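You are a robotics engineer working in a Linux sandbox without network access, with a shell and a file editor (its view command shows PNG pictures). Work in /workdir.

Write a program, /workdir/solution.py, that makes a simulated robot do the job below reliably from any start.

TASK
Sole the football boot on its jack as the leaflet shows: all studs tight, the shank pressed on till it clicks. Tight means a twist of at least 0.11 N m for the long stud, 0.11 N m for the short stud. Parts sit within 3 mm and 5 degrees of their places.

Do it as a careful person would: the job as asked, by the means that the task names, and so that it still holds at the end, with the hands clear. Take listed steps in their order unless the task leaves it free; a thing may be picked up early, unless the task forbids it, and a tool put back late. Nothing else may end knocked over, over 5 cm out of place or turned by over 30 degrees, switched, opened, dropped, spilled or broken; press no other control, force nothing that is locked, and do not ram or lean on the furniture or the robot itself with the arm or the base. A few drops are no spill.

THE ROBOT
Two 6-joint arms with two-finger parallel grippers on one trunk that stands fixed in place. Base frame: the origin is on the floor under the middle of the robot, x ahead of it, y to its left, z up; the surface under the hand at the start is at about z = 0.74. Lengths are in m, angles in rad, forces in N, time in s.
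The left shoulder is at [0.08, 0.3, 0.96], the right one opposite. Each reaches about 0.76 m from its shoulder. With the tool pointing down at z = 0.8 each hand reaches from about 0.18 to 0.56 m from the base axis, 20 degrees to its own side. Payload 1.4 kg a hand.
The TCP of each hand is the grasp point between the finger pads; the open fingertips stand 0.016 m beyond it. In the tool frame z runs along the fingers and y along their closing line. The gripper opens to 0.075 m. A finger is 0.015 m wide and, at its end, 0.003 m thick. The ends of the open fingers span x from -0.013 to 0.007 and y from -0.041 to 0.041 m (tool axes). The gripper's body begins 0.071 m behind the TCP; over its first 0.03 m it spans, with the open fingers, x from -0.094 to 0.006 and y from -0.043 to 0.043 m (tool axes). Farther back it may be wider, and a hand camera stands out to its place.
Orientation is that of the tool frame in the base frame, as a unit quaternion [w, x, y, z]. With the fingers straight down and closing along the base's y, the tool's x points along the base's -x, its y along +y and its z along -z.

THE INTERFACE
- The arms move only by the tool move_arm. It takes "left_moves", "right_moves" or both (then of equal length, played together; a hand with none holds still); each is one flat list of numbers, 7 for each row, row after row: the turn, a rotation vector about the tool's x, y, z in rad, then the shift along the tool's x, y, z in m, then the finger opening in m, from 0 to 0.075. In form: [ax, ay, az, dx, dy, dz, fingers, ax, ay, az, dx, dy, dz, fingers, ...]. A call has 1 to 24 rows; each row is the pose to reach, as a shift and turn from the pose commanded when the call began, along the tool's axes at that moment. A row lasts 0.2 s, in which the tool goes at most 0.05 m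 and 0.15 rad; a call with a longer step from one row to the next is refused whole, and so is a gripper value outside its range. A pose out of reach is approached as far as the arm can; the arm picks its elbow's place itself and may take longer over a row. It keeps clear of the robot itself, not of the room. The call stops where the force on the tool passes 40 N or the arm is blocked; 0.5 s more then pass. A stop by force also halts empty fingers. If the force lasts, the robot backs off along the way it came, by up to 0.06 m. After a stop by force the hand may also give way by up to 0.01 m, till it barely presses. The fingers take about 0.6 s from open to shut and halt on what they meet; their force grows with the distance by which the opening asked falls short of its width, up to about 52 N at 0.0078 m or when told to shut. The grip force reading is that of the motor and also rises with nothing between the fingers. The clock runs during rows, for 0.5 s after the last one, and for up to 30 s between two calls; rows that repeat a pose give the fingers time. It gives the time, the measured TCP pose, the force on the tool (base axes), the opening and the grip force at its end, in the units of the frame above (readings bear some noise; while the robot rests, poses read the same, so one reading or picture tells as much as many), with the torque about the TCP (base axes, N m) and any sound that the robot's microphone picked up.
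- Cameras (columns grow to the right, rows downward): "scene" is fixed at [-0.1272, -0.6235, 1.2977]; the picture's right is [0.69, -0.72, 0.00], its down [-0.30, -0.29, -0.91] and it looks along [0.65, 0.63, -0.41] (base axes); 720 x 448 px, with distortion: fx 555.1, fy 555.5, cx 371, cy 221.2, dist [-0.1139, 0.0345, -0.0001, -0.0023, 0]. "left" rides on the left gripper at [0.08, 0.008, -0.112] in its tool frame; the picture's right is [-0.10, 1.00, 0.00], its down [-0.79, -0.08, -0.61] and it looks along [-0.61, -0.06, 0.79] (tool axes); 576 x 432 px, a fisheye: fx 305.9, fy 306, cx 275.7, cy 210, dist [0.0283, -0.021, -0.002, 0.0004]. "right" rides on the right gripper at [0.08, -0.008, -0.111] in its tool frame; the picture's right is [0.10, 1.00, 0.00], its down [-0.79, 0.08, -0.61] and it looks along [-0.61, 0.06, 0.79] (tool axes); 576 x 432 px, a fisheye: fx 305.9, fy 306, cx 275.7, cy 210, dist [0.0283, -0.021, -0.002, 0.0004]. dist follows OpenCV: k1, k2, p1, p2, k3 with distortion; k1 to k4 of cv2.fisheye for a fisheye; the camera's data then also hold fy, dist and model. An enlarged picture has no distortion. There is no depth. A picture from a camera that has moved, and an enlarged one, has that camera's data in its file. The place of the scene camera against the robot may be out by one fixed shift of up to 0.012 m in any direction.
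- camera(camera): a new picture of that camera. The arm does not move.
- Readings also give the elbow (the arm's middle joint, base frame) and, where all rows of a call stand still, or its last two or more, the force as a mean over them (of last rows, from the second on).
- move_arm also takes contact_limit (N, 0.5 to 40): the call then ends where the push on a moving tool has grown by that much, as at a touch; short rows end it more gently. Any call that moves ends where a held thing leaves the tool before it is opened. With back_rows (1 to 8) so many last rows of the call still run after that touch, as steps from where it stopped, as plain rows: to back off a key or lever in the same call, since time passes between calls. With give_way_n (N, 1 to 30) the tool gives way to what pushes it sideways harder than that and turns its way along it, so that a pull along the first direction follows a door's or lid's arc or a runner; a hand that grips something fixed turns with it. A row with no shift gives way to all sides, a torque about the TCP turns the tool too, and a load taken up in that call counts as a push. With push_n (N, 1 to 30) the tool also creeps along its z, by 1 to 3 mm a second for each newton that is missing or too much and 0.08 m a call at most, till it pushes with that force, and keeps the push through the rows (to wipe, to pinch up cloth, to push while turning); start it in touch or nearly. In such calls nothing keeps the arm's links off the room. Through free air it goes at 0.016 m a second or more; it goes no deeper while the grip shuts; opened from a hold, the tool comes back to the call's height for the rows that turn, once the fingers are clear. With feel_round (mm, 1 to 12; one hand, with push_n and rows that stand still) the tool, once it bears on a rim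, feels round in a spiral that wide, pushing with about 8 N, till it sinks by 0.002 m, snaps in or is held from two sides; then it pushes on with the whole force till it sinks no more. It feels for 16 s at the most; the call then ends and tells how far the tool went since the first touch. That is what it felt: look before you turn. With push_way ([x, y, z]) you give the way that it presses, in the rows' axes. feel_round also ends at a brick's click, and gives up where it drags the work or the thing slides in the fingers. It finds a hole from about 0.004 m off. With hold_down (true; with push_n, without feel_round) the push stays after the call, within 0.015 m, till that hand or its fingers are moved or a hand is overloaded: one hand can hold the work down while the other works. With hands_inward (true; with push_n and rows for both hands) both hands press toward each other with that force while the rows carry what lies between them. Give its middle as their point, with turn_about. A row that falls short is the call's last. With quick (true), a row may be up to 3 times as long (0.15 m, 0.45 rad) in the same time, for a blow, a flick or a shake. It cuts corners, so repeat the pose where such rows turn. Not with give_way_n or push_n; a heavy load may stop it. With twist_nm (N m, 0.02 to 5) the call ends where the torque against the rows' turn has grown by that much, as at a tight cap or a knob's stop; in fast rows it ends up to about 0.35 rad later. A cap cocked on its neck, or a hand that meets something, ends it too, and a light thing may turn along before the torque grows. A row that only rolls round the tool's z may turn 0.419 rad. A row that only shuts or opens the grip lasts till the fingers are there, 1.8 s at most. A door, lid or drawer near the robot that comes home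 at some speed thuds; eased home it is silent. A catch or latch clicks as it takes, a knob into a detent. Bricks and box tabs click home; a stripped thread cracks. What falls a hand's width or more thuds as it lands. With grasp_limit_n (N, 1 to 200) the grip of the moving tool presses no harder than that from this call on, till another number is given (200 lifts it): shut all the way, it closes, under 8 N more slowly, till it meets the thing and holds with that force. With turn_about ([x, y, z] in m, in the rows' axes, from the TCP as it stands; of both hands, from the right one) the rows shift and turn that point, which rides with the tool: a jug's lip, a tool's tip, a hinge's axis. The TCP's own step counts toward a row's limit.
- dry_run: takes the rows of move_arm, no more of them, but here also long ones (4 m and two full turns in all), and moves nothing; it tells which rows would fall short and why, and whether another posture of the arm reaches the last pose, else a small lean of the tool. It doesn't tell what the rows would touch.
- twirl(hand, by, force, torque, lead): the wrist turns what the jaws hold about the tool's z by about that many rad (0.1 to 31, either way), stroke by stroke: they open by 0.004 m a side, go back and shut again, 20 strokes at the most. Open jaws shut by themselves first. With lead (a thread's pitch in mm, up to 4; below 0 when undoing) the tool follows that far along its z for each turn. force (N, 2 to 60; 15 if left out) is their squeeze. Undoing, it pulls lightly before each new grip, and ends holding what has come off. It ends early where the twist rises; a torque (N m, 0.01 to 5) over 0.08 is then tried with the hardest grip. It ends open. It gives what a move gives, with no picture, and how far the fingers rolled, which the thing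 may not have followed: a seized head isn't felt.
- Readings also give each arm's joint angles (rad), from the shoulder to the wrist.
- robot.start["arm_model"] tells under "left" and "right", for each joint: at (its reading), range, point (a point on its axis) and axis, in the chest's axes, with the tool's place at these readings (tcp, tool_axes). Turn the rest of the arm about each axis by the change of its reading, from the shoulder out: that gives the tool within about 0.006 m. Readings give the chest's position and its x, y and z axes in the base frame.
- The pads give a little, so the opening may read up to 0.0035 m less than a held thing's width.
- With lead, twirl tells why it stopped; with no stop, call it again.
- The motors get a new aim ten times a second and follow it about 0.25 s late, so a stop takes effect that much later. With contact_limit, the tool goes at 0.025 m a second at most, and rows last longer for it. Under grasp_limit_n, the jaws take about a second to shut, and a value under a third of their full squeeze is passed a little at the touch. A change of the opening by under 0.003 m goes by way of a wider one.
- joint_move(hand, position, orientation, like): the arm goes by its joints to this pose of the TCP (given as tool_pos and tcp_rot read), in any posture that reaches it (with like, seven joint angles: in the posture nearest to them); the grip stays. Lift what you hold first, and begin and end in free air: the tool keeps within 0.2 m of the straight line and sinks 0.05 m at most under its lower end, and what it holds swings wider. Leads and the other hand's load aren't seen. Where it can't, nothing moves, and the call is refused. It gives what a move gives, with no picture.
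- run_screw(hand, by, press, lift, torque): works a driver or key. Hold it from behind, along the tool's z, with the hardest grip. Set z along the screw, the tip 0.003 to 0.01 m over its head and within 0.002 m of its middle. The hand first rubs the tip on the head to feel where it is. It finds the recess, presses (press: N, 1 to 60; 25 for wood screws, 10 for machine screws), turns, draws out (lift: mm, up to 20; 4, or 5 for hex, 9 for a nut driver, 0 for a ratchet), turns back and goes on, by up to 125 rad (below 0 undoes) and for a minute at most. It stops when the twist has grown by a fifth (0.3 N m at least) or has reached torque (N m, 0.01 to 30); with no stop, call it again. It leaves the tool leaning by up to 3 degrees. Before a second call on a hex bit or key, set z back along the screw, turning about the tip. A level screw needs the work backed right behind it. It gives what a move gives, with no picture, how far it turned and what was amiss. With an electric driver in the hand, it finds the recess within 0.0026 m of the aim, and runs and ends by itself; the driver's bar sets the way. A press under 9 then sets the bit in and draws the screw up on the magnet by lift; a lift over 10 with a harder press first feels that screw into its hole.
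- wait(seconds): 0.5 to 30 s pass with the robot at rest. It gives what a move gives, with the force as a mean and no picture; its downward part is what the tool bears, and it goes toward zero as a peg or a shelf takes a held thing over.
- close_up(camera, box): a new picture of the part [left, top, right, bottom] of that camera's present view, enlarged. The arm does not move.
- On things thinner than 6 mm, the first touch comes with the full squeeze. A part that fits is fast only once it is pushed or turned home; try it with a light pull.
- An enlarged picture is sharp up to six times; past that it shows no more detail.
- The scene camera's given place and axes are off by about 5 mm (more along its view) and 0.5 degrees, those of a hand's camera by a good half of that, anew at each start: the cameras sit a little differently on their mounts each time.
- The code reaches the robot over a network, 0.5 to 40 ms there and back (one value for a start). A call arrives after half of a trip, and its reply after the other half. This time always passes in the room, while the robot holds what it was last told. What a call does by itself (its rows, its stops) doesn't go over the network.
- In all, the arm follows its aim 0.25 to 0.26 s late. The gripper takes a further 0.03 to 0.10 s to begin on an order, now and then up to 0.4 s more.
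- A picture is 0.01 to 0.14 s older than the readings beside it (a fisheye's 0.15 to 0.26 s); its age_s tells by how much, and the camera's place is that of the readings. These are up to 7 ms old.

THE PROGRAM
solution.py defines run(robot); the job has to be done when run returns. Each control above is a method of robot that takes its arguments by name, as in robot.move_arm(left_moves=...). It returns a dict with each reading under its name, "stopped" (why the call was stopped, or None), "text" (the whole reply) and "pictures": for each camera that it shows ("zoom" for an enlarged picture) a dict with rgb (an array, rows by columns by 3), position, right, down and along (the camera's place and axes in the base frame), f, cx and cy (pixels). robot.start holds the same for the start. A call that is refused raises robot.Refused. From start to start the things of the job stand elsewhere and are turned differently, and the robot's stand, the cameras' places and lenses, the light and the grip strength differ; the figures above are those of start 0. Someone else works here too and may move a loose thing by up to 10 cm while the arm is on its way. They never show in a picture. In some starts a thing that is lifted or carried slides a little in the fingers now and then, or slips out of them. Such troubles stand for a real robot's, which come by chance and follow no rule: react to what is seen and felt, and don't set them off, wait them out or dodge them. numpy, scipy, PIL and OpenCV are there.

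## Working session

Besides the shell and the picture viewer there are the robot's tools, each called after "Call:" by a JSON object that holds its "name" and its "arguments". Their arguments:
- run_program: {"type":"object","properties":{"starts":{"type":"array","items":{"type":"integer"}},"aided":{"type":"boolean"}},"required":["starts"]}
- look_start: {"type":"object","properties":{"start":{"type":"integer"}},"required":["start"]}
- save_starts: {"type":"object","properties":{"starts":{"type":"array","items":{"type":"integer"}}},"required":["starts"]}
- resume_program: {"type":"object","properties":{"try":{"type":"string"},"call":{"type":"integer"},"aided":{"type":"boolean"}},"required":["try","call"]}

Start 0 reads:
time_s: 0.0
left_tool_pos: [0.3973, 0.2997, 0.8843]
left_tcp_rot: [0.001, 0.004, 1.0, 0.002]
left_contact_force: [-0.6, -1.0, -0.2]
left_ft_torque: [-0.01, -0.03, 0.0]
left_gripper_width: 0.075
left_finger_force: 0.0
left_joint angles: [0.003, 0.468, 0.0, 1.63, 1.044, 1.574, -0.003]
left_elbow: [0.199, 0.2975, 1.1948]
right_tool_pos: [0.3931, -0.2995, 0.8839]
right_tcp_rot: [-0.009, -0.003, 1.0, -0.002]
right_contact_force: [-1.1, -0.2, 0.1]
right_ft_torque: [0.01, 0.01, 0.0]
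right_gripper_width: 0.075
right_finger_force: 0.1
right_joint angles: [0.003, 0.469, 0.0, 1.63, 1.058, 1.574, -0.003]
right_elbow: [0.1988, -0.2997, 1.1966]
chest position: [-0.0, -0.0, 0.96]
chest axes: [[1.0, 0.0, 0.0], [0.0, 1.0, 0.0], [0.0, 0.0, 1.0]]
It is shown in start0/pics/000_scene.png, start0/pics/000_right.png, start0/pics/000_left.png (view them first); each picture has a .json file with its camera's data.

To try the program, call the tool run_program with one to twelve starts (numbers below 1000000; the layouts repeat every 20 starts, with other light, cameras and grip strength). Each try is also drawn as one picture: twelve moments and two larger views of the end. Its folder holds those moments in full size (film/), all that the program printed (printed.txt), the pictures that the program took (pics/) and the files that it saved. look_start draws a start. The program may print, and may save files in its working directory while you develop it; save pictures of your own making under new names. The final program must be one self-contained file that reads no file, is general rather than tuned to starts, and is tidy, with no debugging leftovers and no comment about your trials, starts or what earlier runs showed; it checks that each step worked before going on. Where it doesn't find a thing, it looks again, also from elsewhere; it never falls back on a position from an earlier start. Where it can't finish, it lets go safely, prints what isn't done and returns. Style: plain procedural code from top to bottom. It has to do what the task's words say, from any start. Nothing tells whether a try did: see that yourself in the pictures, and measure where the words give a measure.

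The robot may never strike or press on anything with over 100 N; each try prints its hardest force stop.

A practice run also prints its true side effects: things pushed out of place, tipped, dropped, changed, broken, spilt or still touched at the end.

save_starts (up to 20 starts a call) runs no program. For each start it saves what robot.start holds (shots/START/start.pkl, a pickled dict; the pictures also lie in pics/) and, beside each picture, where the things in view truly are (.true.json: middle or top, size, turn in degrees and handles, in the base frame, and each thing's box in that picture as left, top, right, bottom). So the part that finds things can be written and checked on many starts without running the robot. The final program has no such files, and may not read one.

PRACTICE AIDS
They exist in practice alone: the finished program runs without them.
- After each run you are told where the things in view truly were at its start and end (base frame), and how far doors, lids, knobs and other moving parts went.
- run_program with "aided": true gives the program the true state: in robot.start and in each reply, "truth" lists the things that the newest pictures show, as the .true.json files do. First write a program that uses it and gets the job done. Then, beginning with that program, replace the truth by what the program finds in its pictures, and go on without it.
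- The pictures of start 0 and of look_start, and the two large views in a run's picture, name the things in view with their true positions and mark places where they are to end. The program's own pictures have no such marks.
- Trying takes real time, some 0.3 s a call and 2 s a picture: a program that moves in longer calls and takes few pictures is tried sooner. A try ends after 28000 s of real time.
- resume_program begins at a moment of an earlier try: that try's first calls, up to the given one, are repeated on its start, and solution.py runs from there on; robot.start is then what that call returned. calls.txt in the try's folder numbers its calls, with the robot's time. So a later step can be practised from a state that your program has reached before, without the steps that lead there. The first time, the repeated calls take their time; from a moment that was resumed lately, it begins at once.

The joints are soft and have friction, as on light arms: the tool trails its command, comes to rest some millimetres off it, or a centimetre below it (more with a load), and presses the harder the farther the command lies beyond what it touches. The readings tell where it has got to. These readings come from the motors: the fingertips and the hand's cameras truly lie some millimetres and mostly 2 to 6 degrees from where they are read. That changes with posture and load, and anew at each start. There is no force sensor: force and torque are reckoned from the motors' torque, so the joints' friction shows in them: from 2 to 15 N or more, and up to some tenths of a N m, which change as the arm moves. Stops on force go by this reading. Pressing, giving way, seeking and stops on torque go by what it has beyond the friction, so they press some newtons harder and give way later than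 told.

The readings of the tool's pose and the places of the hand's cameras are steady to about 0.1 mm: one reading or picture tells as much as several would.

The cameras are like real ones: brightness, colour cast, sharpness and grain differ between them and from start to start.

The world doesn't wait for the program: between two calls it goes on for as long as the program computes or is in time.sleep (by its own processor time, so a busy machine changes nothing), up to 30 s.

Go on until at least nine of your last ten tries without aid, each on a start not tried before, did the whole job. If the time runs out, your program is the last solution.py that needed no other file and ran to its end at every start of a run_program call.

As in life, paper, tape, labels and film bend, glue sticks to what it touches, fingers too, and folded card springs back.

```bash
cd /workdir; ls -laR . | head -50; cat start0/pics/*.json; nproc; python3 -c "import cv2, numpy, scipy; print(cv2.__version__, numpy.__version__, scipy.__version__)"
```

```text
.:
total 16
drwxr-xr-x  4 agent agent 4096 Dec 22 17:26 .
drwxr-xr-x 22 root  root  4096 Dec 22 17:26 ..
drwxr-xr-x  2 agent agent 4096 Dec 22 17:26 pics
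drwxr-xr-x  3 agent agent 4096 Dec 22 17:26 start0

./pics:
total 8
drwxr-xr-x 2 agent agent 4096 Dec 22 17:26 .
drwxr-xr-x 4 agent agent 4096 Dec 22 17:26 ..

./start0:
total 12
drwxr-xr-x 3 agent agent 4096 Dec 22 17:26 .
drwxr-xr-x 4 agent agent 4096 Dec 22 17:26 ..
drwxr-xr-x 2 agent agent 4096 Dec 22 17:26 pics

./start0/pics:
total 1008
drwxr-xr-x 2 agent agent   4096 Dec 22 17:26 .
drwxr-xr-x 3 agent agent   4096 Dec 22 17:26 ..
-rw-r--r-- 1 agent agent    274 Jan  1  1970 000_left.json
-rw-r--r-- 1 agent agent 296177 Jan  1  1970 000_left.png
-rw-r--r-- 1 agent agent    273 Jan  1  1970 000_right.json
-rw-r--r-- 1 agent agent 283511 Jan  1  1970 000_right.png
-rw-r--r-- 1 agent agent    280 Jan  1  1970 000_scene.json
-rw-r--r-- 1 agent agent 425392 Jan  1  1970 000_scene.png
{"position": [0.3173, 0.3076, 0.9955], "right": [0.1042, 0.9946, 0.0041], "down": [0.7859, -0.0849, 0.6124], "along": [0.6094, -0.0606, -0.7906], "f": 305.9, "cx": 275.7, "cy": 210.0, "fy": 306.0, "dist": [0.0283, -0.021, -0.002, 0.0004], "model": "fisheye", "age_s": 0.176}{"position": [0.3164, -0.3078, 0.997], "right": [-0.1055, 0.9944, -0.0017], "down": [0.7967, 0.0856, 0.5983], "along": [0.595, 0.0617, -0.8013], "f": 305.9, "cx": 275.7, "cy": 210.0, "fy": 306.0, "dist": [0.0283, -0.021, -0.002, 0.0004], "model": "fisheye", "age_s": 0.242}{"position": [-0.1272, -0.6235, 1.2977], "right": [0.6948, -0.7192, 0.0], "down": [-0.2974, -0.2873, -0.9105], "along": [0.6549, 0.6326, -0.4136], "f": 555.1, "cx": 371.0, "cy": 221.2, "fy": 555.5, "dist": [-0.1139, 0.0345, -0.0001, -0.0023, 0], "model": "radial", "age_s": 0.041}2
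4.12.0 2.3.5 1.16.1
```

View /workdir/start0/pics/000_scene.png

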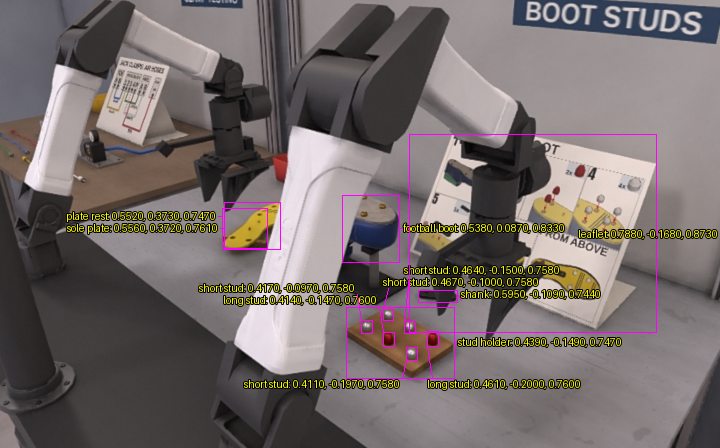

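View /workdir/start0/pics/000_right.png

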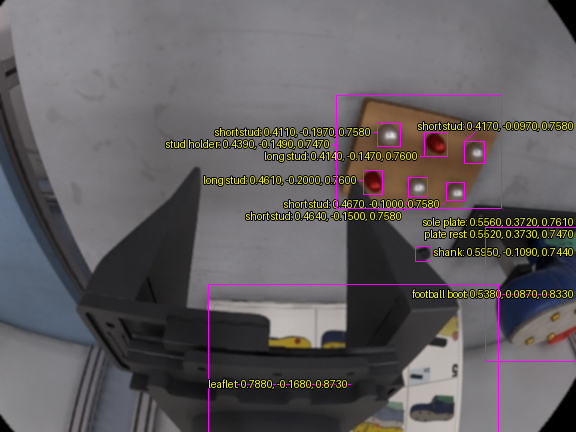

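View /workdir/start0/pics/000_left.png

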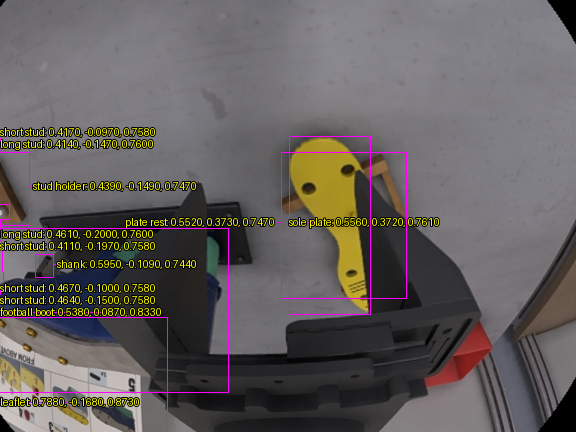

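Call:
{"name": "save_starts", "arguments": {"starts": [0,1,2,3,4,5,6,7,8,9,10,11,12,13,14,15,16,17,18,19]}}

```text
shots/0: start.pkl, pics/000_scene.true.json, pics/000_right.true.json, pics/000_left.true.json
shots/1: start.pkl, pics/000_scene.true.json, pics/000_right.true.json, pics/000_left.true.json
shots/2: start.pkl, pics/000_scene.true.json, pics/000_right.true.json, pics/000_left.true.json
shots/3: start.pkl, pics/000_scene.true.json, pics/000_right.true.json, pics/000_left.true.json
shots/4: start.pkl, pics/000_scene.true.json, pics/000_right.true.json, pics/000_left.true.json
shots/5: start.pkl, pics/000_scene.true.json, pics/000_right.true.json, pics/000_left.true.json
shots/6: start.pkl, pics/000_scene.true.json, pics/000_right.true.json, pics/000_left.true.json
shots/7: start.pkl, pics/000_scene.true.json, pics/000_right.true.json, pics/000_left.true.json
shots/8: start.pkl, pics/000_scene.true.json, pics/000_right.true.json, pics/000_left.true.json
shots/9: start.pkl, pics/000_scene.true.json, pics/000_right.true.json, pics/000_left.true.json
shots/10: start.pkl, pics/000_scene.true.json, pics/000_right.true.json, pics/000_left.true.json
shots/11: start.pkl, pics/000_scene.true.json, pics/000_right.true.json, pics/000_left.true.json
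shots/12: start.pkl, pics/000_scene.true.json, pics/000_right.true.json, pics/000_left.true.json
shots/13: start.pkl, pics/000_scene.true.json, pics/000_right.true.json, pics/000_left.true.json
shots/14: start.pkl, pics/000_scene.true.json, pics/000_right.true.json, pics/000_left.true.json
shots/15: start.pkl, pics/000_scene.true.json, pics/000_right.true.json, pics/000_left.true.json
shots/16: start.pkl, pics/000_scene.true.json, pics/000_right.true.json, pics/000_left.true.json
shots/17: start.pkl, pics/000_scene.true.json, pics/000_right.true.json, pics/000_left.true.json
shots/18: start.pkl, pics/000_scene.true.json, pics/000_right.true.json, pics/000_left.true.json
shots/19: start.pkl, pics/000_scene.true.json, pics/000_right.true.json, pics/000_left.true.json
```

```bash
cd /workdir; ls shots/0 shots/0/pics; cat shots/0/pics/*.true.json; python3 -c "
import pickle
s=pickle.load(open('shots/0/start.pkl','rb'))
for k,v in s.items():
    if k=='pictures':
        for c,p in v.items(): print(c,{a:(b if a!='rgb' else b.shape) for a,b in p.items()})
    else: print(k,repr(v))
"
```

```text
shots/0:
pics
start.pkl

shots/0/pics:
000_left.json
000_left.png
000_left.true.json
000_right.json
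000_right.png
000_right.true.json
000_scene.json
000_scene.png
000_scene.true.json
{"time_s": 0.0, "things": [{"name": "sole plate", "centre": [0.556, 0.372, 0.761], "size": [0.28, 0.092, 0.014], "yaw": 24.0, "tilt": 0, "foot_top_z": [0.754, 0.767], "box": [289, 136, 370, 314]}, {"name": "long stud", "centre": [0.414, -0.147, 0.76], "size": [0.018, 0.018, 0.025], "yaw": -93.0, "tilt": 0, "foot_top_z": [0.748, 0.773], "box": [-36, 177, -22, 194]}, {"name": "long stud", "centre": [0.461, -0.2, 0.76], "size": [0.018, 0.018, 0.025], "yaw": -93.0, "tilt": 0, "foot_top_z": [0.748, 0.773], "box": [-34, 206, -23, 221]}, {"name": "short stud", "centre": [0.417, -0.097, 0.758], "size": [0.018, 0.018, 0.021], "yaw": -93.0, "tilt": 0, "foot_top_z": [0.748, 0.769], "box": [-19, 173, -6, 190]}, {"name": "short stud", "centre": [0.411, -0.197, 0.758], "size": [0.018, 0.018, 0.021], "yaw": -93.0, "tilt": 0, "foot_top_z": [0.748, 0.769], "box": [-47, 180, -36, 194]}, {"name": "short stud", "centre": [0.467, -0.1, 0.758], "size": [0.018, 0.018, 0.021], "yaw": -93.0, "tilt": 0, "foot_top_z": [0.748, 0.769], "box": [-3, 204, 9, 219]}, {"name": "short stud", "centre": [0.464, -0.15, 0.758], "size": [0.018, 0.018, 0.021], "yaw": -93.0, "tilt": 0, "foot_top_z": [0.748, 0.769], "box": [-19, 205, -8, 219]}, {"name": "shank", "centre": [0.595, -0.109, 0.744], "size": [0.07, 0.022, 0.008], "yaw": -58.0, "tilt": 0, "foot_top_z": [0.74, 0.748], "box": [35, 254, 53, 277]}, {"name": "stud holder", "centre": [0.439, -0.149, 0.747], "size": [0.15, 0.1, 0.014], "yaw": -93.0, "tilt": 0, "foot_top_z": [0.74, 0.754], "box": [-52, 152, 29, 225]}, {"name": "plate rest", "centre": [0.552, 0.373, 0.747], "size": [0.172, 0.11, 0.014], "yaw": 24.0, "tilt": 0, "foot_top_z": [0.74, 0.754], "box": [281, 152, 406, 298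]}, {"name": "football boot", "centre": [0.538, 0.087, 0.833], "size": [0.28, 0.103, 0.15], "yaw": -90.0, "tilt": 0, "foot_top_z": [0.758, 0.908], "box": [-25, 228, 228, 392]}, {"name": "leaflet", "centre": [0.788, -0.168, 0.873], "size": [0.42, 0.193, 0.265], "yaw": -91.0, "tilt": 0, "foot_top_z": [0.74, 1.005], "box": [-32, 317, 167, 484]}]}{"time_s": 0.0, "things": [{"name": "sole plate", "centre": [0.556, 0.372, 0.761], "size": [0.28, 0.092, 0.014], "yaw": 24.0, "tilt": 0, "foot_top_z": [0.754, 0.767], "box": [587, 185, 622, 262]}, {"name": "long stud", "centre": [0.414, -0.147, 0.76], "size": [0.018, 0.018, 0.025], "yaw": -93.0, "tilt": 0, "foot_top_z": [0.748, 0.773], "box": [424, 132, 447, 156]}, {"name": "long stud", "centre": [0.461, -0.2, 0.76], "size": [0.018, 0.018, 0.025], "yaw": -93.0, "tilt": 0, "foot_top_z": [0.748, 0.773], "box": [363, 170, 382, 194]}, {"name": "short stud", "centre": [0.417, -0.097, 0.758], "size": [0.018, 0.018, 0.021], "yaw": -93.0, "tilt": 0, "foot_top_z": [0.748, 0.769], "box": [464, 141, 484, 163]}, {"name": "short stud", "centre": [0.411, -0.197, 0.758], "size": [0.018, 0.018, 0.021], "yaw": -93.0, "tilt": 0, "foot_top_z": [0.748, 0.769], "box": [377, 123, 400, 146]}, {"name": "short stud", "centre": [0.467, -0.1, 0.758], "size": [0.018, 0.018, 0.021], "yaw": -93.0, "tilt": 0, "foot_top_z": [0.748, 0.769], "box": [446, 182, 464, 200]}, {"name": "short stud", "centre": [0.464, -0.15, 0.758], "size": [0.018, 0.018, 0.021], "yaw": -93.0, "tilt": 0, "foot_top_z": [0.748, 0.769], "box": [408, 177, 427, 196]}, {"name": "shank", "centre": [0.595, -0.109, 0.744], "size": [0.07, 0.022, 0.008], "yaw": -58.0, "tilt": 0, "foot_top_z": [0.74, 0.748], "box": [415, 246, 431, 261]}, {"name": "stud holder", "centre": [0.439, -0.149, 0.747], "size":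 [0.15, 0.1, 0.014], "yaw": -93.0, "tilt": 0, "foot_top_z": [0.74, 0.754], "box": [336, 95, 501, 208]}, {"name": "plate rest", "centre": [0.552, 0.373, 0.747], "size": [0.172, 0.11, 0.014], "yaw": 24.0, "tilt": 0, "foot_top_z": [0.74, 0.754], "box": [591, 203, 622, 223]}, {"name": "football boot", "centre": [0.538, 0.087, 0.833], "size": [0.28, 0.103, 0.15], "yaw": -90.0, "tilt": 0, "foot_top_z": [0.758, 0.908], "box": [485, 227, 622, 361]}, {"name": "leaflet", "centre": [0.788, -0.168, 0.873], "size": [0.42, 0.193, 0.265], "yaw": -91.0, "tilt": 0, "foot_top_z": [0.74, 1.005], "box": [208, 284, 498, 485]}]}{"time_s": 0.0, "things": [{"name": "sole plate", "centre": [0.556, 0.372, 0.761], "size": [0.28, 0.092, 0.014], "yaw": 24.0, "tilt": 0, "foot_top_z": [0.754, 0.767], "box": [224, 202, 280, 249]}, {"name": "long stud", "centre": [0.414, -0.147, 0.76], "size": [0.018, 0.018, 0.025], "yaw": -93.0, "tilt": 0, "foot_top_z": [0.748, 0.773], "box": [383, 332, 394, 346]}, {"name": "long stud", "centre": [0.461, -0.2, 0.76], "size": [0.018, 0.018, 0.025], "yaw": -93.0, "tilt": 0, "foot_top_z": [0.748, 0.773], "box": [427, 331, 438, 346]}, {"name": "short stud", "centre": [0.417, -0.097, 0.758], "size": [0.018, 0.018, 0.021], "yaw": -93.0, "tilt": 0, "foot_top_z": [0.748, 0.769], "box": [361, 320, 372, 333]}, {"name": "short stud", "centre": [0.411, -0.197, 0.758], "size": [0.018, 0.018, 0.021], "yaw": -93.0, "tilt": 0, "foot_top_z": [0.748, 0.769], "box": [406, 347, 417, 360]}, {"name": "short stud", "centre": [0.467, -0.1, 0.758], "size": [0.018, 0.018, 0.021], "yaw": -93.0, "tilt": 0, "foot_top_z": [0.748, 0.769], "box": [383, 309, 393, 320]}, {"name": "short stud", "centre": [0.464, -0.15, 0.758], "size": [0.018, 0.018, 0.021], "yaw": -93.0, "tilt": 0, "foot_top_z": [0.748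, 0.769], "box": [404, 321, 415, 333]}, {"name": "shank", "centre": [0.595, -0.109, 0.744], "size": [0.07, 0.022, 0.008], "yaw": -58.0, "tilt": 0, "foot_top_z": [0.74, 0.748], "box": [418, 290, 457, 302]}, {"name": "stud holder", "centre": [0.439, -0.149, 0.747], "size": [0.15, 0.1, 0.014], "yaw": -93.0, "tilt": 0, "foot_top_z": [0.74, 0.754], "box": [346, 307, 454, 378]}, {"name": "plate rest", "centre": [0.552, 0.373, 0.747], "size": [0.172, 0.11, 0.014], "yaw": 24.0, "tilt": 0, "foot_top_z": [0.74, 0.754], "box": [222, 208, 267, 248]}, {"name": "football boot", "centre": [0.538, 0.087, 0.833], "size": [0.28, 0.103, 0.15], "yaw": -90.0, "tilt": 0, "foot_top_z": [0.758, 0.908], "box": [342, 195, 399, 262]}, {"name": "leaflet", "centre": [0.788, -0.168, 0.873], "size": [0.42, 0.193, 0.265], "yaw": -91.0, "tilt": 0, "foot_top_z": [0.74, 1.005], "box": [409, 134, 656, 332]}]}stopped None
text 'time_s: 0.0\nleft_tool_pos: [0.3973, 0.2997, 0.8843]\nleft_tcp_rot: [0.001, 0.004, 1.0, 0.002]\nleft_contact_force: [-0.6, -1.0, -0.2]\nleft_ft_torque: [-0.01, -0.03, 0.0]\nleft_gripper_width: 0.075\nleft_finger_force: 0.0\nleft_joint angles: [0.003, 0.468, 0.0, 1.63, 1.044, 1.574, -0.003]\nleft_elbow: [0.199, 0.2975, 1.1948]\nright_tool_pos: [0.3931, -0.2995, 0.8839]\nright_tcp_rot: [-0.009, -0.003, 1.0, -0.002]\nright_contact_force: [-1.1, -0.2, 0.1]\nright_ft_torque: [0.01, 0.01, 0.0]\nright_gripper_width: 0.075\nright_finger_force: 0.1\nright_joint angles: [0.003, 0.469, 0.0, 1.63, 1.058, 1.574, -0.003]\nright_elbow: [0.1988, -0.2997, 1.1966]\nchest position: [-0.0, -0.0, 0.96]\nchest axes: [[1.0, 0.0, 0.0], [0.0, 1.0, 0.0], [0.0, 0.0, 1.0]]'
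time_s 0.0
left_tool_pos [0.3973, 0.2997, 0.8843]
left_tcp_rot [0.001, 0.004, 1.0, 0.002]
left_contact_force [-0.6, -1.0, -0.2]
left_ft_torque [-0.01, -0.03, 0.0]
left_gripper_width 0.075
left_finger_force 0.0
left_joint angles [0.003, 0.468, 0.0, 1.63, 1.044, 1.574, -0.003]
left_elbow [0.199, 0.2975, 1.1948]
right_tool_pos [0.3931, -0.2995, 0.8839]
right_tcp_rot [-0.009, -0.003, 1.0, -0.002]
right_contact_force [-1.1, -0.2, 0.1]
right_ft_torque [0.01, 0.01, 0.0]
right_gripper_width 0.075
right_finger_force 0.1
right_joint angles [0.003, 0.469, 0.0, 1.63, 1.058, 1.574, -0.003]
right_elbow [0.1988, -0.2997, 1.1966]
chest position [-0.0, -0.0, 0.96]
chest axes [[1.0, 0.0, 0.0], [0.0, 1.0, 0.0], [0.0, 0.0, 1.0]]
scene {'position': array([-0.1272, -0.6235,  1.2977]), 'right': array([ 0.6948, -0.7192,  0.    ]), 'down': array([-0.2974, -0.2873, -0.9105]), 'along': array([ 0.6549,  0.6326, -0.4136]), 'f': 555.1, 'cx': 371.0, 'cy': 221.2, 'fy': 555.5, 'dist': array([-1.139e-01,  3.450e-02, -1.000e-04, -2.300e-03,  0.000e+00]), 'model': 'radial', 'age_s': 0.041, 'rgb': (448, 720, 3)}
right {'position': array([ 0.3164, -0.3078,  0.997 ]), 'right': array([-0.1055,  0.9944, -0.0017]), 'down': array([0.7967, 0.0856, 0.5983]), 'along': array([ 0.595 ,  0.0617, -0.8013]), 'f': 305.9, 'cx': 275.7, 'cy': 210.0, 'fy': 306.0, 'dist': array([ 0.0283, -0.021 , -0.002 ,  0.0004]), 'model': 'fisheye', 'age_s': 0.242, 'rgb': (432, 576, 3)}
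left {'position': array([0.3173, 0.3076, 0.9955]), 'right': array([0.1042, 0.9946, 0.0041]), 'down': array([ 0.7859, -0.0849,  0.6124]), 'along': array([ 0.6094, -0.0606, -0.7906]), 'f': 305.9, 'cx': 275.7, 'cy': 210.0, 'fy': 306.0, 'dist': array([ 0.0283, -0.021 , -0.002 ,  0.0004]), 'model': 'fisheye', 'age_s': 0.176, 'rgb': (432, 576, 3)}
arm_model {'left': {'at': [0.00349, 0.4674, 0.0, 1.62926, 1.04371, 1.57499, -0.00401], 'range': [[-2.58309, 3.01942], [-1.53589, 2.05949], [0.0, 0.0], [0.03491, 3.05433], [-1.53589, 1.53589], [0.03491, 3.10669], [-2.05949, 2.05949]], 'point': [[0.06, 0.3, -0.0409], [0.08, 0.2999, 0.0], [0.08, 0.2999, 0.0], [0.199, 0.2995, 0.2357], [0.441, 0.2986, 0.1646], [0.4806, 0.2985, 0.0906], [0.4411, 0.2988, 0.0553]], 'axis': [[0.0, 0.0, -1.0], [0.0035, 1.0, 0.0], [0.0, 0.0, 0.0], [0.0035, 1.0, 0.0], [0.0035, 1.0, 0.0], [1.0, -0.0035, 0.0011], [-0.0011, -0.0041, 1.0]], 'slides': [False, False, False, False, False, False, False], 'tcp': [0.3972, 0.2997, -0.0758], 'tool_axes': [[-1.0, 0.0076, -0.0011], [0.0076, 1.0, 0.0041], [0.0011, 0.0041, -1.0]]}, 'right': {'at': [0.00367, 0.47002, 0.0, 1.62979, 1.05854, 1.57411, -0.00367], 'range': [[-2.58309, 3.01942], [-1.53589, 2.05949], [0.0, 0.0], [0.03491, 3.05433], [-1.53589, 1.53589], [0.03491, 3.10669], [-2.05949, 2.05949]], 'point': [[0.06, -0.3, -0.0409], [0.08, -0.2999, 0.0], [0.08, -0.2999, 0.0], [0.1996, -0.2995, 0.2354], [0.4414, -0.2986, 0.1635], [0.4796, -0.2984, 0.0889], [0.4395, -0.2987, 0.0542]], 'axis': [[0.0, 0.0, 1.0], [-0.0037, 1.0, 0.0], [0.0, 0.0, 0.0], [-0.0037, 1.0, 0.0], [-0.0037, 1.0, 0.0], [-0.9999, -0.0037, 0.0168], [-0.0167, -0.0034, -0.9999]], 'slides': [False, False, False, False, False, False, False], 'tcp': [0.3933, -0.2995, -0.076], 'tool_axes': [[-0.9998, -0.0074, 0.0168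], [-0.0075, 1.0, -0.0033], [-0.0167, -0.0034, -0.9999]]}}
```

```bash
cd /workdir; mkdir -p dev; cat > dev/mont.py <<'E'
import sys, cv2, numpy as np
def mont(files, out, cols=3, scale=1.0, labels=None):
    ims=[cv2.imread(f) if isinstance(f,str) else f for f in files]
    ims=[cv2.resize(i,None,fx=scale,fy=scale,interpolation=cv2.INTER_AREA if scale<1 else cv2.INTER_CUBIC) for i in ims]
    h=max(i.shape[0] for i in ims); w=max(i.shape[1] for i in ims)
    rows=(len(ims)+cols-1)//cols
    M=np.zeros((rows*h,cols*w,3),np.uint8)
    for k,i in enumerate(ims):
        if i.ndim==2: i=cv2.cvtColor(i,cv2.COLOR_GRAY2BGR)
        r,c=divmod(k,cols); M[r*h:r*h+i.shape[0],c*w:c*w+i.shape[1]]=i
        if labels: cv2.putText(M,str(labels[k]),(c*w+4,r*h+16),cv2.FONT_HERSHEY_SIMPLEX,0.5,(0,255,255),1)
    cv2.imwrite(out,M)
if __name__=='__main__':
    out=sys.argv[1]; cols=int(sys.argv[2]); sc=float(sys.argv[3]); fs=sys.argv[4:]
    mont(fs,out,cols,sc,labels=[f[-28:] for f in fs])
E
python3 dev/mont.py dev/m1.png 3 0.8 $(for i in 0 1 2 3 4 5 6 7 8; do echo shots/$i/pics/000_scene.png; done)
```

```text
(no output)
```

View /workdir/dev/m1.png

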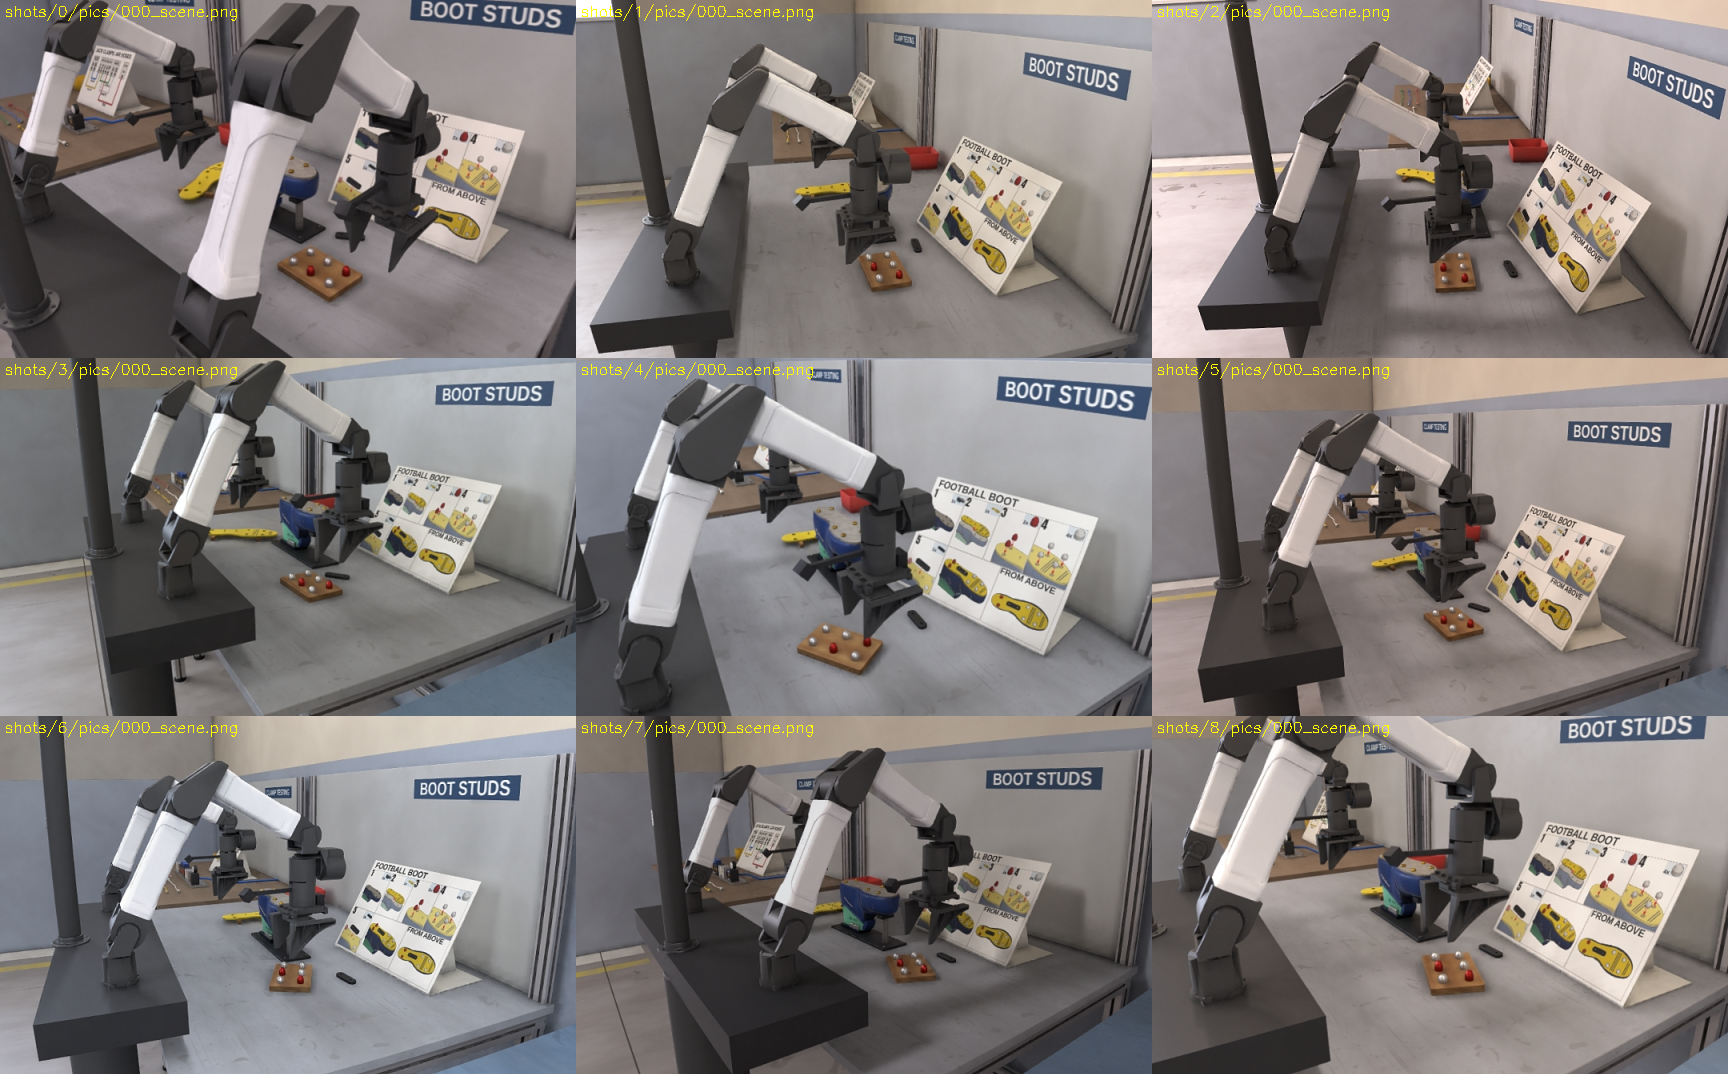

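```bash
cd /workdir; python3 -c "
import json,pickle,glob
for s in range(20):
    T={}
    for c in ['scene','left','right']:
        for t in json.load(open(f'shots/{s}/pics/000_{c}.true.json'))['things']:
            T[(t['name'],tuple(t['centre']))]=t
    st=pickle.load(open(f'shots/{s}/start.pkl','rb'))
    print(s, st['left_tool_pos'], st['right_tool_pos'], st['pictures']['scene']['position'], st['pictures']['scene']['f'], st['pictures']['left']['f'],st['chest position'])
    print('   ',' | '.join(f\"{t['name'][:6]} {t['centre']} {t['yaw']}\" for t in T.values() if 'stud' not in t['name'][-4:]))
    print('   ',' | '.join(f\"{t['name'][:1]} {t['centre']}\" for t in T.values() if 'stud' in t['name'][-4:]))
"
cat > solution.py <<'E'
import numpy as np
def run(robot):
    r=robot.close_up(camera='scene',box=[440,130,720,380])
    print(r['text'])
    r=robot.close_up(camera='scene',box=[440,150,580,270])
    r=robot.close_up(camera='scene',box=[540,160,680,280])
    r=robot.close_up(camera='scene',box=[440,240,580,360])
    r=robot.close_up(camera='scene',box=[520,260,660,380])
    print({k:(v if k!='rgb' else v.shape) for k,v in r['pictures']['zoom'].items()})
    print([a for a in dir(robot) if not a.startswith('_')])
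E
```

```text
0 [0.3973, 0.2997, 0.8843] [0.3931, -0.2995, 0.8839] [-0.1272 -0.6235  1.2977] 555.1 305.9 [-0.0, -0.0, 0.96]
    sole p [0.556, 0.372, 0.761] 24.0 | shank [0.595, -0.109, 0.744] -58.0 | stud h [0.439, -0.149, 0.747] -93.0 | plate  [0.552, 0.373, 0.747] 24.0 | footba [0.538, 0.087, 0.833] -90.0 | leafle [0.788, -0.168, 0.873] -91.0
    l [0.414, -0.147, 0.76] | l [0.461, -0.2, 0.76] | s [0.417, -0.097, 0.758] | s [0.411, -0.197, 0.758] | s [0.467, -0.1, 0.758] | s [0.464, -0.15, 0.758]
1 [0.3932, 0.3009, 0.8887] [0.3974, -0.3009, 0.8837] [ 0.2769 -1.1276  1.3591] 555.1 305.9 [0.0, 0.0, 0.96]
    sole p [0.463, 0.355, 0.761] 0.0 | shank [0.63, -0.087, 0.744] -96.0 | plate  [0.46, 0.358, 0.747] 0.0 | stud h [0.51, -0.195, 0.747] -88.0 | footba [0.538, 0.087, 0.833] -90.0 | leafle [0.803, -0.137, 0.873] -82.0
    l [0.485, -0.196, 0.76] | l [0.537, -0.244, 0.76] | s [0.483, -0.146, 0.758] | s [0.487, -0.246, 0.758] | s [0.533, -0.144, 0.758] | s [0.535, -0.194, 0.758]
2 [0.3974, 0.2985, 0.8839] [0.3971, -0.2999, 0.8836] [ 0.3697 -1.1464  1.4366] 555.1 305.9 [0.0002, -0.0002, 0.96]
    sole p [0.423, 0.385, 0.761] -29.0 | shank [0.608, -0.208, 0.744] -82.0 | plate  [0.421, 0.389, 0.747] -29.0 | stud h [0.457, -0.207, 0.747] -91.0 | footba [0.538, 0.087, 0.833] -90.0 | leafle [0.777, -0.173, 0.873] -79.0
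    l [0.432, -0.207, 0.76] | l [0.481, -0.257, 0.76] | s [0.433, -0.157, 0.758] | s [0.431, -0.257, 0.758] | s [0.483, -0.157, 0.758] | s [0.482, -0.207, 0.758]
3 [0.3968, 0.2982, 0.8839] [0.397, -0.2998, 0.8839] [-0.091  -1.0779  1.1909] 555.1 305.9 [0.0, 0.0001, 0.9598]
    sole p [0.421, 0.362, 0.761] -30.0 | shank [0.525, -0.128, 0.744] -51.0 | plate  [0.42, 0.366, 0.747] -30.0 | stud h [0.422, -0.161, 0.747] -87.0 | footba [0.538, 0.087, 0.833] -90.0 | leafle [0.808, -0.155, 0.873] -92.0
    l [0.397, -0.163, 0.76] | l [0.45, -0.21, 0.76] | s [0.395, -0.113, 0.758] | s [0.4, -0.213, 0.758] | s [0.445, -0.11, 0.758] | s [0.447, -0.16, 0.758]
4 [0.3992, 0.2994, 0.8837] [0.3971, -0.299, 0.884] [ 0.1414 -0.8197  1.2982] 514.6 305.9 [0.0001, 0.0, 0.96]
    sole p [0.598, 0.353, 0.761] -11.0 | shank [0.604, -0.187, 0.744] -96.0 | stud h [0.407, -0.195, 0.747] -56.0 | footba [0.538, 0.087, 0.833] -90.0 | plate  [0.595, 0.356, 0.747] -11.0 | leafle [0.797, -0.197, 0.873] -76.0
    l [0.387, -0.209, 0.76] | l [0.456, -0.223, 0.76] | s [0.358, -0.168, 0.758] | s [0.415, -0.251, 0.758] | s [0.4, -0.14, 0.758] | s [0.428, -0.181, 0.758]
5 [0.3979, 0.3, 0.8837] [0.3971, -0.2999, 0.8836] [ 0.059  -1.1778  1.2504] 555.1 305.9 [0.0002, 0.0, 0.96]
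    sole p [0.529, 0.346, 0.761] 13.0 | shank [0.589, -0.135, 0.744] -62.0 | stud h [0.478, -0.206, 0.747] -86.0 | plate  [0.525, 0.348, 0.747] 13.0 | footba [0.538, 0.087, 0.833] -90.0 | leafle [0.757, -0.232, 0.873] -92.0
    l [0.453, -0.208, 0.76] | l [0.506, -0.254, 0.76] | s [0.449, -0.158, 0.758] | s [0.456, -0.258, 0.758] | s [0.499, -0.155, 0.758] | s [0.503, -0.205, 0.758]
6 [0.3968, 0.2986, 0.884] [0.3975, -0.2997, 0.8835] [ 0.045  -1.1528  1.2045] 555.1 305.9 [0.0, -0.0001, 0.9599]
    sole p [0.586, 0.422, 0.761] -8.0 | shank [0.601, -0.221, 0.744] -83.0 | stud h [0.473, -0.165, 0.747] -118.0 | footba [0.538, 0.087, 0.833] -90.0 | plate  [0.583, 0.426, 0.747] -8.0 | leafle [0.812, -0.175, 0.873] -86.0
    l [0.451, -0.153, 0.76] | l [0.472, -0.221, 0.76] | s [0.474, -0.109, 0.758] | s [0.428, -0.197, 0.758] | s [0.519, -0.132, 0.758] | s [0.496, -0.176, 0.758]
7 [0.3967, 0.3021, 0.884] [0.3972, -0.3007, 0.8838] [-0.2398 -0.9908  1.196 ] 555.1 305.9 [-0.0, -0.0, 0.9599]
    sole p [0.554, 0.419, 0.761] 7.0 | shank [0.599, -0.195, 0.744] -96.0 | stud h [0.467, -0.192, 0.747] -118.0 | plate  [0.551, 0.421, 0.747] 7.0 | footba [0.538, 0.087, 0.833] -90.0 | leafle [0.792, -0.142, 0.873] -96.0
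    l [0.445, -0.18, 0.76] | l [0.466, -0.248, 0.76] | s [0.468, -0.136, 0.758] | s [0.422, -0.224, 0.758] | s [0.513, -0.159, 0.758] | s [0.489, -0.204, 0.758]
8 [0.3968, 0.3016, 0.8838] [0.3979, -0.302, 0.8839] [ 0.0468 -0.8875  1.1455] 555.1 305.9 [-0.0001, -0.0001, 0.9599]
    sole p [0.659, 0.344, 0.761] -14.0 | shank [0.605, -0.177, 0.744] -88.0 | stud h [0.472, -0.225, 0.747] -113.0 | footba [0.538, 0.087, 0.833] -90.0 | plate  [0.656, 0.347, 0.747] -14.0 | leafle [0.763, -0.297, 0.873] -96.0
    l [0.449, -0.215, 0.76] | l [0.475, -0.28, 0.76] | s [0.468, -0.169, 0.758] | s [0.429, -0.261, 0.758] | s [0.514, -0.188, 0.758] | s [0.495, -0.234, 0.758]
9 [0.3973, 0.2978, 0.8842] [0.3972, -0.3006, 0.8839] [-0.4463 -0.7973  1.2227] 555.1 305.9 [0.0001, 0.0, 0.9599]
    sole p [0.616, 0.42, 0.761] -9.0 | shank [0.573, -0.165, 0.744] -91.0 | stud h [0.471, -0.202, 0.747] -83.0 | footba [0.538, 0.087, 0.833] -90.0 | plate  [0.614, 0.423, 0.747] -9.0 | leafle [0.742, -0.144, 0.873] -90.0
    l [0.446, -0.205, 0.76] | l [0.502, -0.248, 0.76] | s [0.44, -0.155, 0.758] | s [0.452, -0.254, 0.758] | s [0.49, -0.149, 0.758] | s [0.496, -0.199, 0.758]
10 [0.3972, 0.3022, 0.8836] [0.3971, -0.3004, 0.8836] [-0.3881 -0.8472  1.196 ] 555.1 305.9 [0.0001, -0.0001, 0.96]
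    sole p [0.592, 0.406, 0.761] -31.0 | shank [0.606, -0.135, 0.744] -91.0 | stud h [0.508, -0.169, 0.747] -104.0 | footba [0.538, 0.087, 0.833] -90.0 | plate  [0.59, 0.41, 0.747] -31.0 | leafle [0.758, -0.114, 0.873] -87.0
    l [0.484, -0.163, 0.76] | l [0.521, -0.223, 0.76] | s [0.495, -0.114, 0.758] | s [0.472, -0.212, 0.758] | s [0.544, -0.126, 0.758] | s [0.532, -0.175, 0.758]
11 [0.3969, 0.2981, 0.8838] [0.3976, -0.2998, 0.8837] [-0.4039 -0.7809  1.3606] 555.1 305.9 [-0.0, -0.0, 0.96]
    sole p [0.453, 0.35, 0.761] 15.0 | shank [0.583, -0.165, 0.744] -59.0 | plate  [0.45, 0.352, 0.747] 15.0 | stud h [0.434, -0.167, 0.747] -77.0 | footba [0.538, 0.087, 0.833] -90.0 | leafle [0.776, -0.165, 0.873] -98.0
    l [0.409, -0.172, 0.76] | l [0.469, -0.21, 0.76] | s [0.398, -0.123, 0.758] | s [0.421, -0.221, 0.758] | s [0.447, -0.112, 0.758] | s [0.458, -0.161, 0.758]
12 [0.3985, 0.3025, 0.883] [0.3987, -0.3027, 0.8838] [ 2.0000e-04 -9.0140e-01  1.2432e+00] 555.1 305.9 [0.0, 0.0001, 0.96]
    sole p [0.645, 0.351, 0.761] -23.0 | shank [0.567, -0.17, 0.744] -83.0 | footba [0.538, 0.087, 0.833] -90.0 | stud h [0.37, -0.093, 0.747] -98.0 | plate  [0.643, 0.355, 0.747] -23.0 | leafle [0.764, -0.298, 0.873] -90.0
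    l [0.345, -0.089, 0.76] | l [0.388, -0.145, 0.76] | s [0.352, -0.04, 0.758] | s [0.339, -0.139, 0.758] | s [0.401, -0.046, 0.758] | s [0.395, -0.096, 0.758]
13 [0.397, 0.3006, 0.8838] [0.3932, -0.302, 0.8843] [ 0.0756 -0.8223  1.1425] 555.1 305.9 [-0.0002, -0.0, 0.9601]
    sole p [0.525, 0.382, 0.761] 9.0 | shank [0.634, -0.217, 0.744] -96.0 | stud h [0.494, -0.226, 0.747] -111.0 | plate  [0.521, 0.384, 0.747] 9.0 | footba [0.538, 0.087, 0.833] -90.0 | leafle [0.778, -0.226, 0.873] -89.0
    l [0.471, -0.217, 0.76] | l [0.5, -0.282, 0.76] | s [0.488, -0.17, 0.758] | s [0.453, -0.264, 0.758] | s [0.535, -0.188, 0.758] | s [0.517, -0.235, 0.758]
14 [0.3979, 0.2977, 0.8836] [0.3967, -0.2995, 0.8837] [ 0.2249 -0.8128  1.2335] 543.0 305.9 [-0.0001, -0.0002, 0.96]
    sole p [0.468, 0.334, 0.761] -12.0 | shank [0.493, -0.143, 0.744] -83.0 | plate  [0.465, 0.337, 0.747] -12.0 | stud h [0.397, -0.099, 0.747] -93.0 | footba [0.538, 0.087, 0.833] -90.0 | leafle [0.791, -0.133, 0.873] -85.0
    l [0.372, -0.098, 0.76] | l [0.42, -0.15, 0.76] | s [0.375, -0.048, 0.758] | s [0.37, -0.148, 0.758] | s [0.425, -0.05, 0.758] | s [0.422, -0.1, 0.758]
15 [0.3982, 0.299, 0.8842] [0.3973, -0.3022, 0.8839] [ 0.2219 -0.7834  1.1874] 477.2 305.9 [0.0, -0.0, 0.9601]
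    sole p [0.444, 0.403, 0.761] -16.0 | shank [0.581, -0.221, 0.744] -85.0 | stud h [0.421, -0.208, 0.747] -99.0 | plate  [0.442, 0.407, 0.747] -16.0 | footba [0.538, 0.087, 0.833] -90.0
    l [0.396, -0.204, 0.76] | l [0.438, -0.262, 0.76] | s [0.404, -0.155, 0.758] | s [0.388, -0.254, 0.758] | s [0.454, -0.163, 0.758] | s [0.446, -0.212, 0.758]
16 [0.3967, 0.298, 0.8838] [0.3977, -0.2999, 0.8837] [ 0.1973 -1.182   1.2511] 555.1 305.9 [0.0001, -0.0001, 0.96]
    sole p [0.527, 0.366, 0.761] -20.0 | shank [0.624, -0.147, 0.744] -63.0 | stud h [0.472, -0.17, 0.747] -94.0 | plate  [0.524, 0.37, 0.747] -20.0 | footba [0.538, 0.087, 0.833] -90.0 | leafle [0.802, -0.174, 0.873] -80.0
    l [0.447, -0.168, 0.76] | l [0.493, -0.221, 0.76] | s [0.45, -0.118, 0.758] | s [0.443, -0.218, 0.758] | s [0.5, -0.122, 0.758] | s [0.496, -0.172, 0.758]
17 [0.3975, 0.2975, 0.884] [0.3985, -0.2997, 0.8836] [0.2002 0.0486 1.8566] 535.4 305.9 [-0.0001, -0.0, 0.96]
    sole p [0.444, 0.378, 0.761] 9.0 | shank [0.497, -0.176, 0.744] -69.0 | plate  [0.441, 0.381, 0.747] 9.0 | stud h [0.394, -0.099, 0.747] -96.0 | footba [0.538, 0.087, 0.833] -90.0 | leafle [0.798, -0.185, 0.873] -106.0
    l [0.369, -0.096, 0.76] | l [0.414, -0.151, 0.76] | s [0.374, -0.046, 0.758] | s [0.364, -0.146, 0.758] | s [0.424, -0.052, 0.758] | s [0.419, -0.101, 0.758]
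18 [0.3972, 0.2998, 0.884] [0.3976, -0.2996, 0.8835] [ 0.3087 -0.8089  1.1402] 518.2 305.9 [-0.0003, 0.0, 0.9601]
    sole p [0.501, 0.406, 0.761] 25.0 | shank [0.66, -0.106, 0.744] -102.0 | stud h [0.477, -0.22, 0.747] -68.0 | plate  [0.497, 0.407, 0.747] 25.0 | footba [0.538, 0.087, 0.833] -90.0
    l [0.453, -0.229, 0.76] | l [0.518, -0.257, 0.76] | s [0.435, -0.183, 0.758] | s [0.472, -0.276, 0.758] | s [0.481, -0.164, 0.758] | s [0.5, -0.211, 0.758]
19 [0.3973, 0.3026, 0.8839] [0.3975, -0.3011, 0.8835] [ 0.0732 -0.8342  1.351 ] 549.2 305.9 [-0.0001, 0.0001, 0.9599]
    sole p [0.446, 0.407, 0.761] -10.0 | shank [0.536, -0.175, 0.744] -82.0 | plate  [0.444, 0.41, 0.747] -10.0 | footba [0.538, 0.087, 0.833] -90.0 | stud h [0.37, -0.049, 0.747] -90.0 | leafle [0.788, -0.281, 0.873] -95.0
    l [0.345, -0.049, 0.76] | l [0.395, -0.1, 0.76] | s [0.345, 0.001, 0.758] | s [0.345, -0.099, 0.758] | s [0.395, 0.0, 0.758] | s [0.395, -0.05, 0.758]
```

Call:
{"name": "run_program", "arguments": {"starts": [8]}}

```text
start 8: the program ran to its end; ended at 0 s after 5 calls; force stops 0; side effects: none; picture: runs/002_start8/film.png
truly, at the start (base frame, m): sole plate middle [0.659, 0.344, 0.761], turned -14.0 degrees; long stud middle [0.449, -0.215, 0.76], turned -113.0 degrees; long stud middle [0.475, -0.28, 0.76], turned -113.0 degrees; short stud middle [0.468, -0.169, 0.758], turned -113.0 degrees; short stud middle [0.429, -0.261, 0.758], turned -113.0 degrees; short stud middle [0.514, -0.188, 0.758], turned -113.0 degrees; short stud middle [0.495, -0.234, 0.758], turned -113.0 degrees; shank middle [0.605, -0.177, 0.744], turned -88.0 degrees; stud holder middle [0.472, -0.225, 0.747], turned -113.0 degrees; football boot middle [0.538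, 0.087, 0.833], turned -90.0 degrees; plate rest middle [0.656, 0.347, 0.747], turned -14.0 degrees; leaflet middle [0.763, -0.297, 0.873], turned -96.0 degrees
truly, at the end (base frame, m): sole plate middle [0.659, 0.344, 0.761], turned -14.0 degrees; long stud middle [0.449, -0.215, 0.76], turned -113.0 degrees; long stud middle [0.475, -0.28, 0.76], turned -113.0 degrees; short stud middle [0.468, -0.169, 0.758], turned -113.0 degrees; short stud middle [0.429, -0.261, 0.758], turned -113.0 degrees; short stud middle [0.514, -0.188, 0.758], turned -113.0 degrees; short stud middle [0.495, -0.234, 0.758], turned -113.0 degrees; shank middle [0.605, -0.177, 0.744], turned -88.0 degrees; stud holder middle [0.472, -0.225, 0.747], turned -113.0 degrees; football boot middle [0.538, 0.087, 0.833], turned -90.0 degrees; plate rest middle [0.656, 0.347, 0.747], turned -14.0 degrees; leaflet middle [0.763, -0.297, 0.873], turned -96.0 degrees
1.71 times; it has an f, cx and cy of its own
{'position': array([ 0.0468, -0.8875,  1.1455]), 'right': array([ 0.8452, -0.5345,  0.    ]), 'down': array([-0.149 , -0.2355, -0.9604]), 'along': array([ 0.5133,  0.8117, -0.2787]), 'f': 1976.0, 'cx': -445.6, 'cy': -139.5, 'age_s': 0.051, 'rgb': (450, 720, 3)}
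['Refused', 'start']
```

```bash
cd /workdir; ls -R runs/002_start8 | head -40; cat runs/002_start8/calls.txt; cat runs/002_start8/printed.txt
```

```text
runs/002_start8:
calls.txt
film
film.png
pics
printed.txt
solution.py

runs/002_start8/film:
00_0s.png
01_0s.png
02_0s.png
03_0s.png
04_0s.png
05_0s.png
06_0s.png
07_0s.png
08_0s.png
09_0s.png
10_0s.png
11_0s.png

runs/002_start8/pics:
000_left.json
000_left.png
000_right.json
000_right.png
000_scene.json
000_scene.png
001_zoom.json
001_zoom.png
002_zoom.json
002_zoom.png
003_zoom.json
003_zoom.png
004_zoom.json
004_zoom.png
005_zoom.json
005_zoom.png
1 0.1 s close_up
2 0.1 s close_up
3 0.1 s close_up
4 0.1 s close_up
5 0.2 s close_up
1.71 times; it has an f, cx and cy of its own
{'position': array([ 0.0468, -0.8875,  1.1455]), 'right': array([ 0.8452, -0.5345,  0.    ]), 'down': array([-0.149 , -0.2355, -0.9604]), 'along': array([ 0.5133,  0.8117, -0.2787]), 'f': 1976.0, 'cx': -445.6, 'cy': -139.5, 'age_s': 0.051, 'rgb': (450, 720, 3)}
['Refused', 'start']
```

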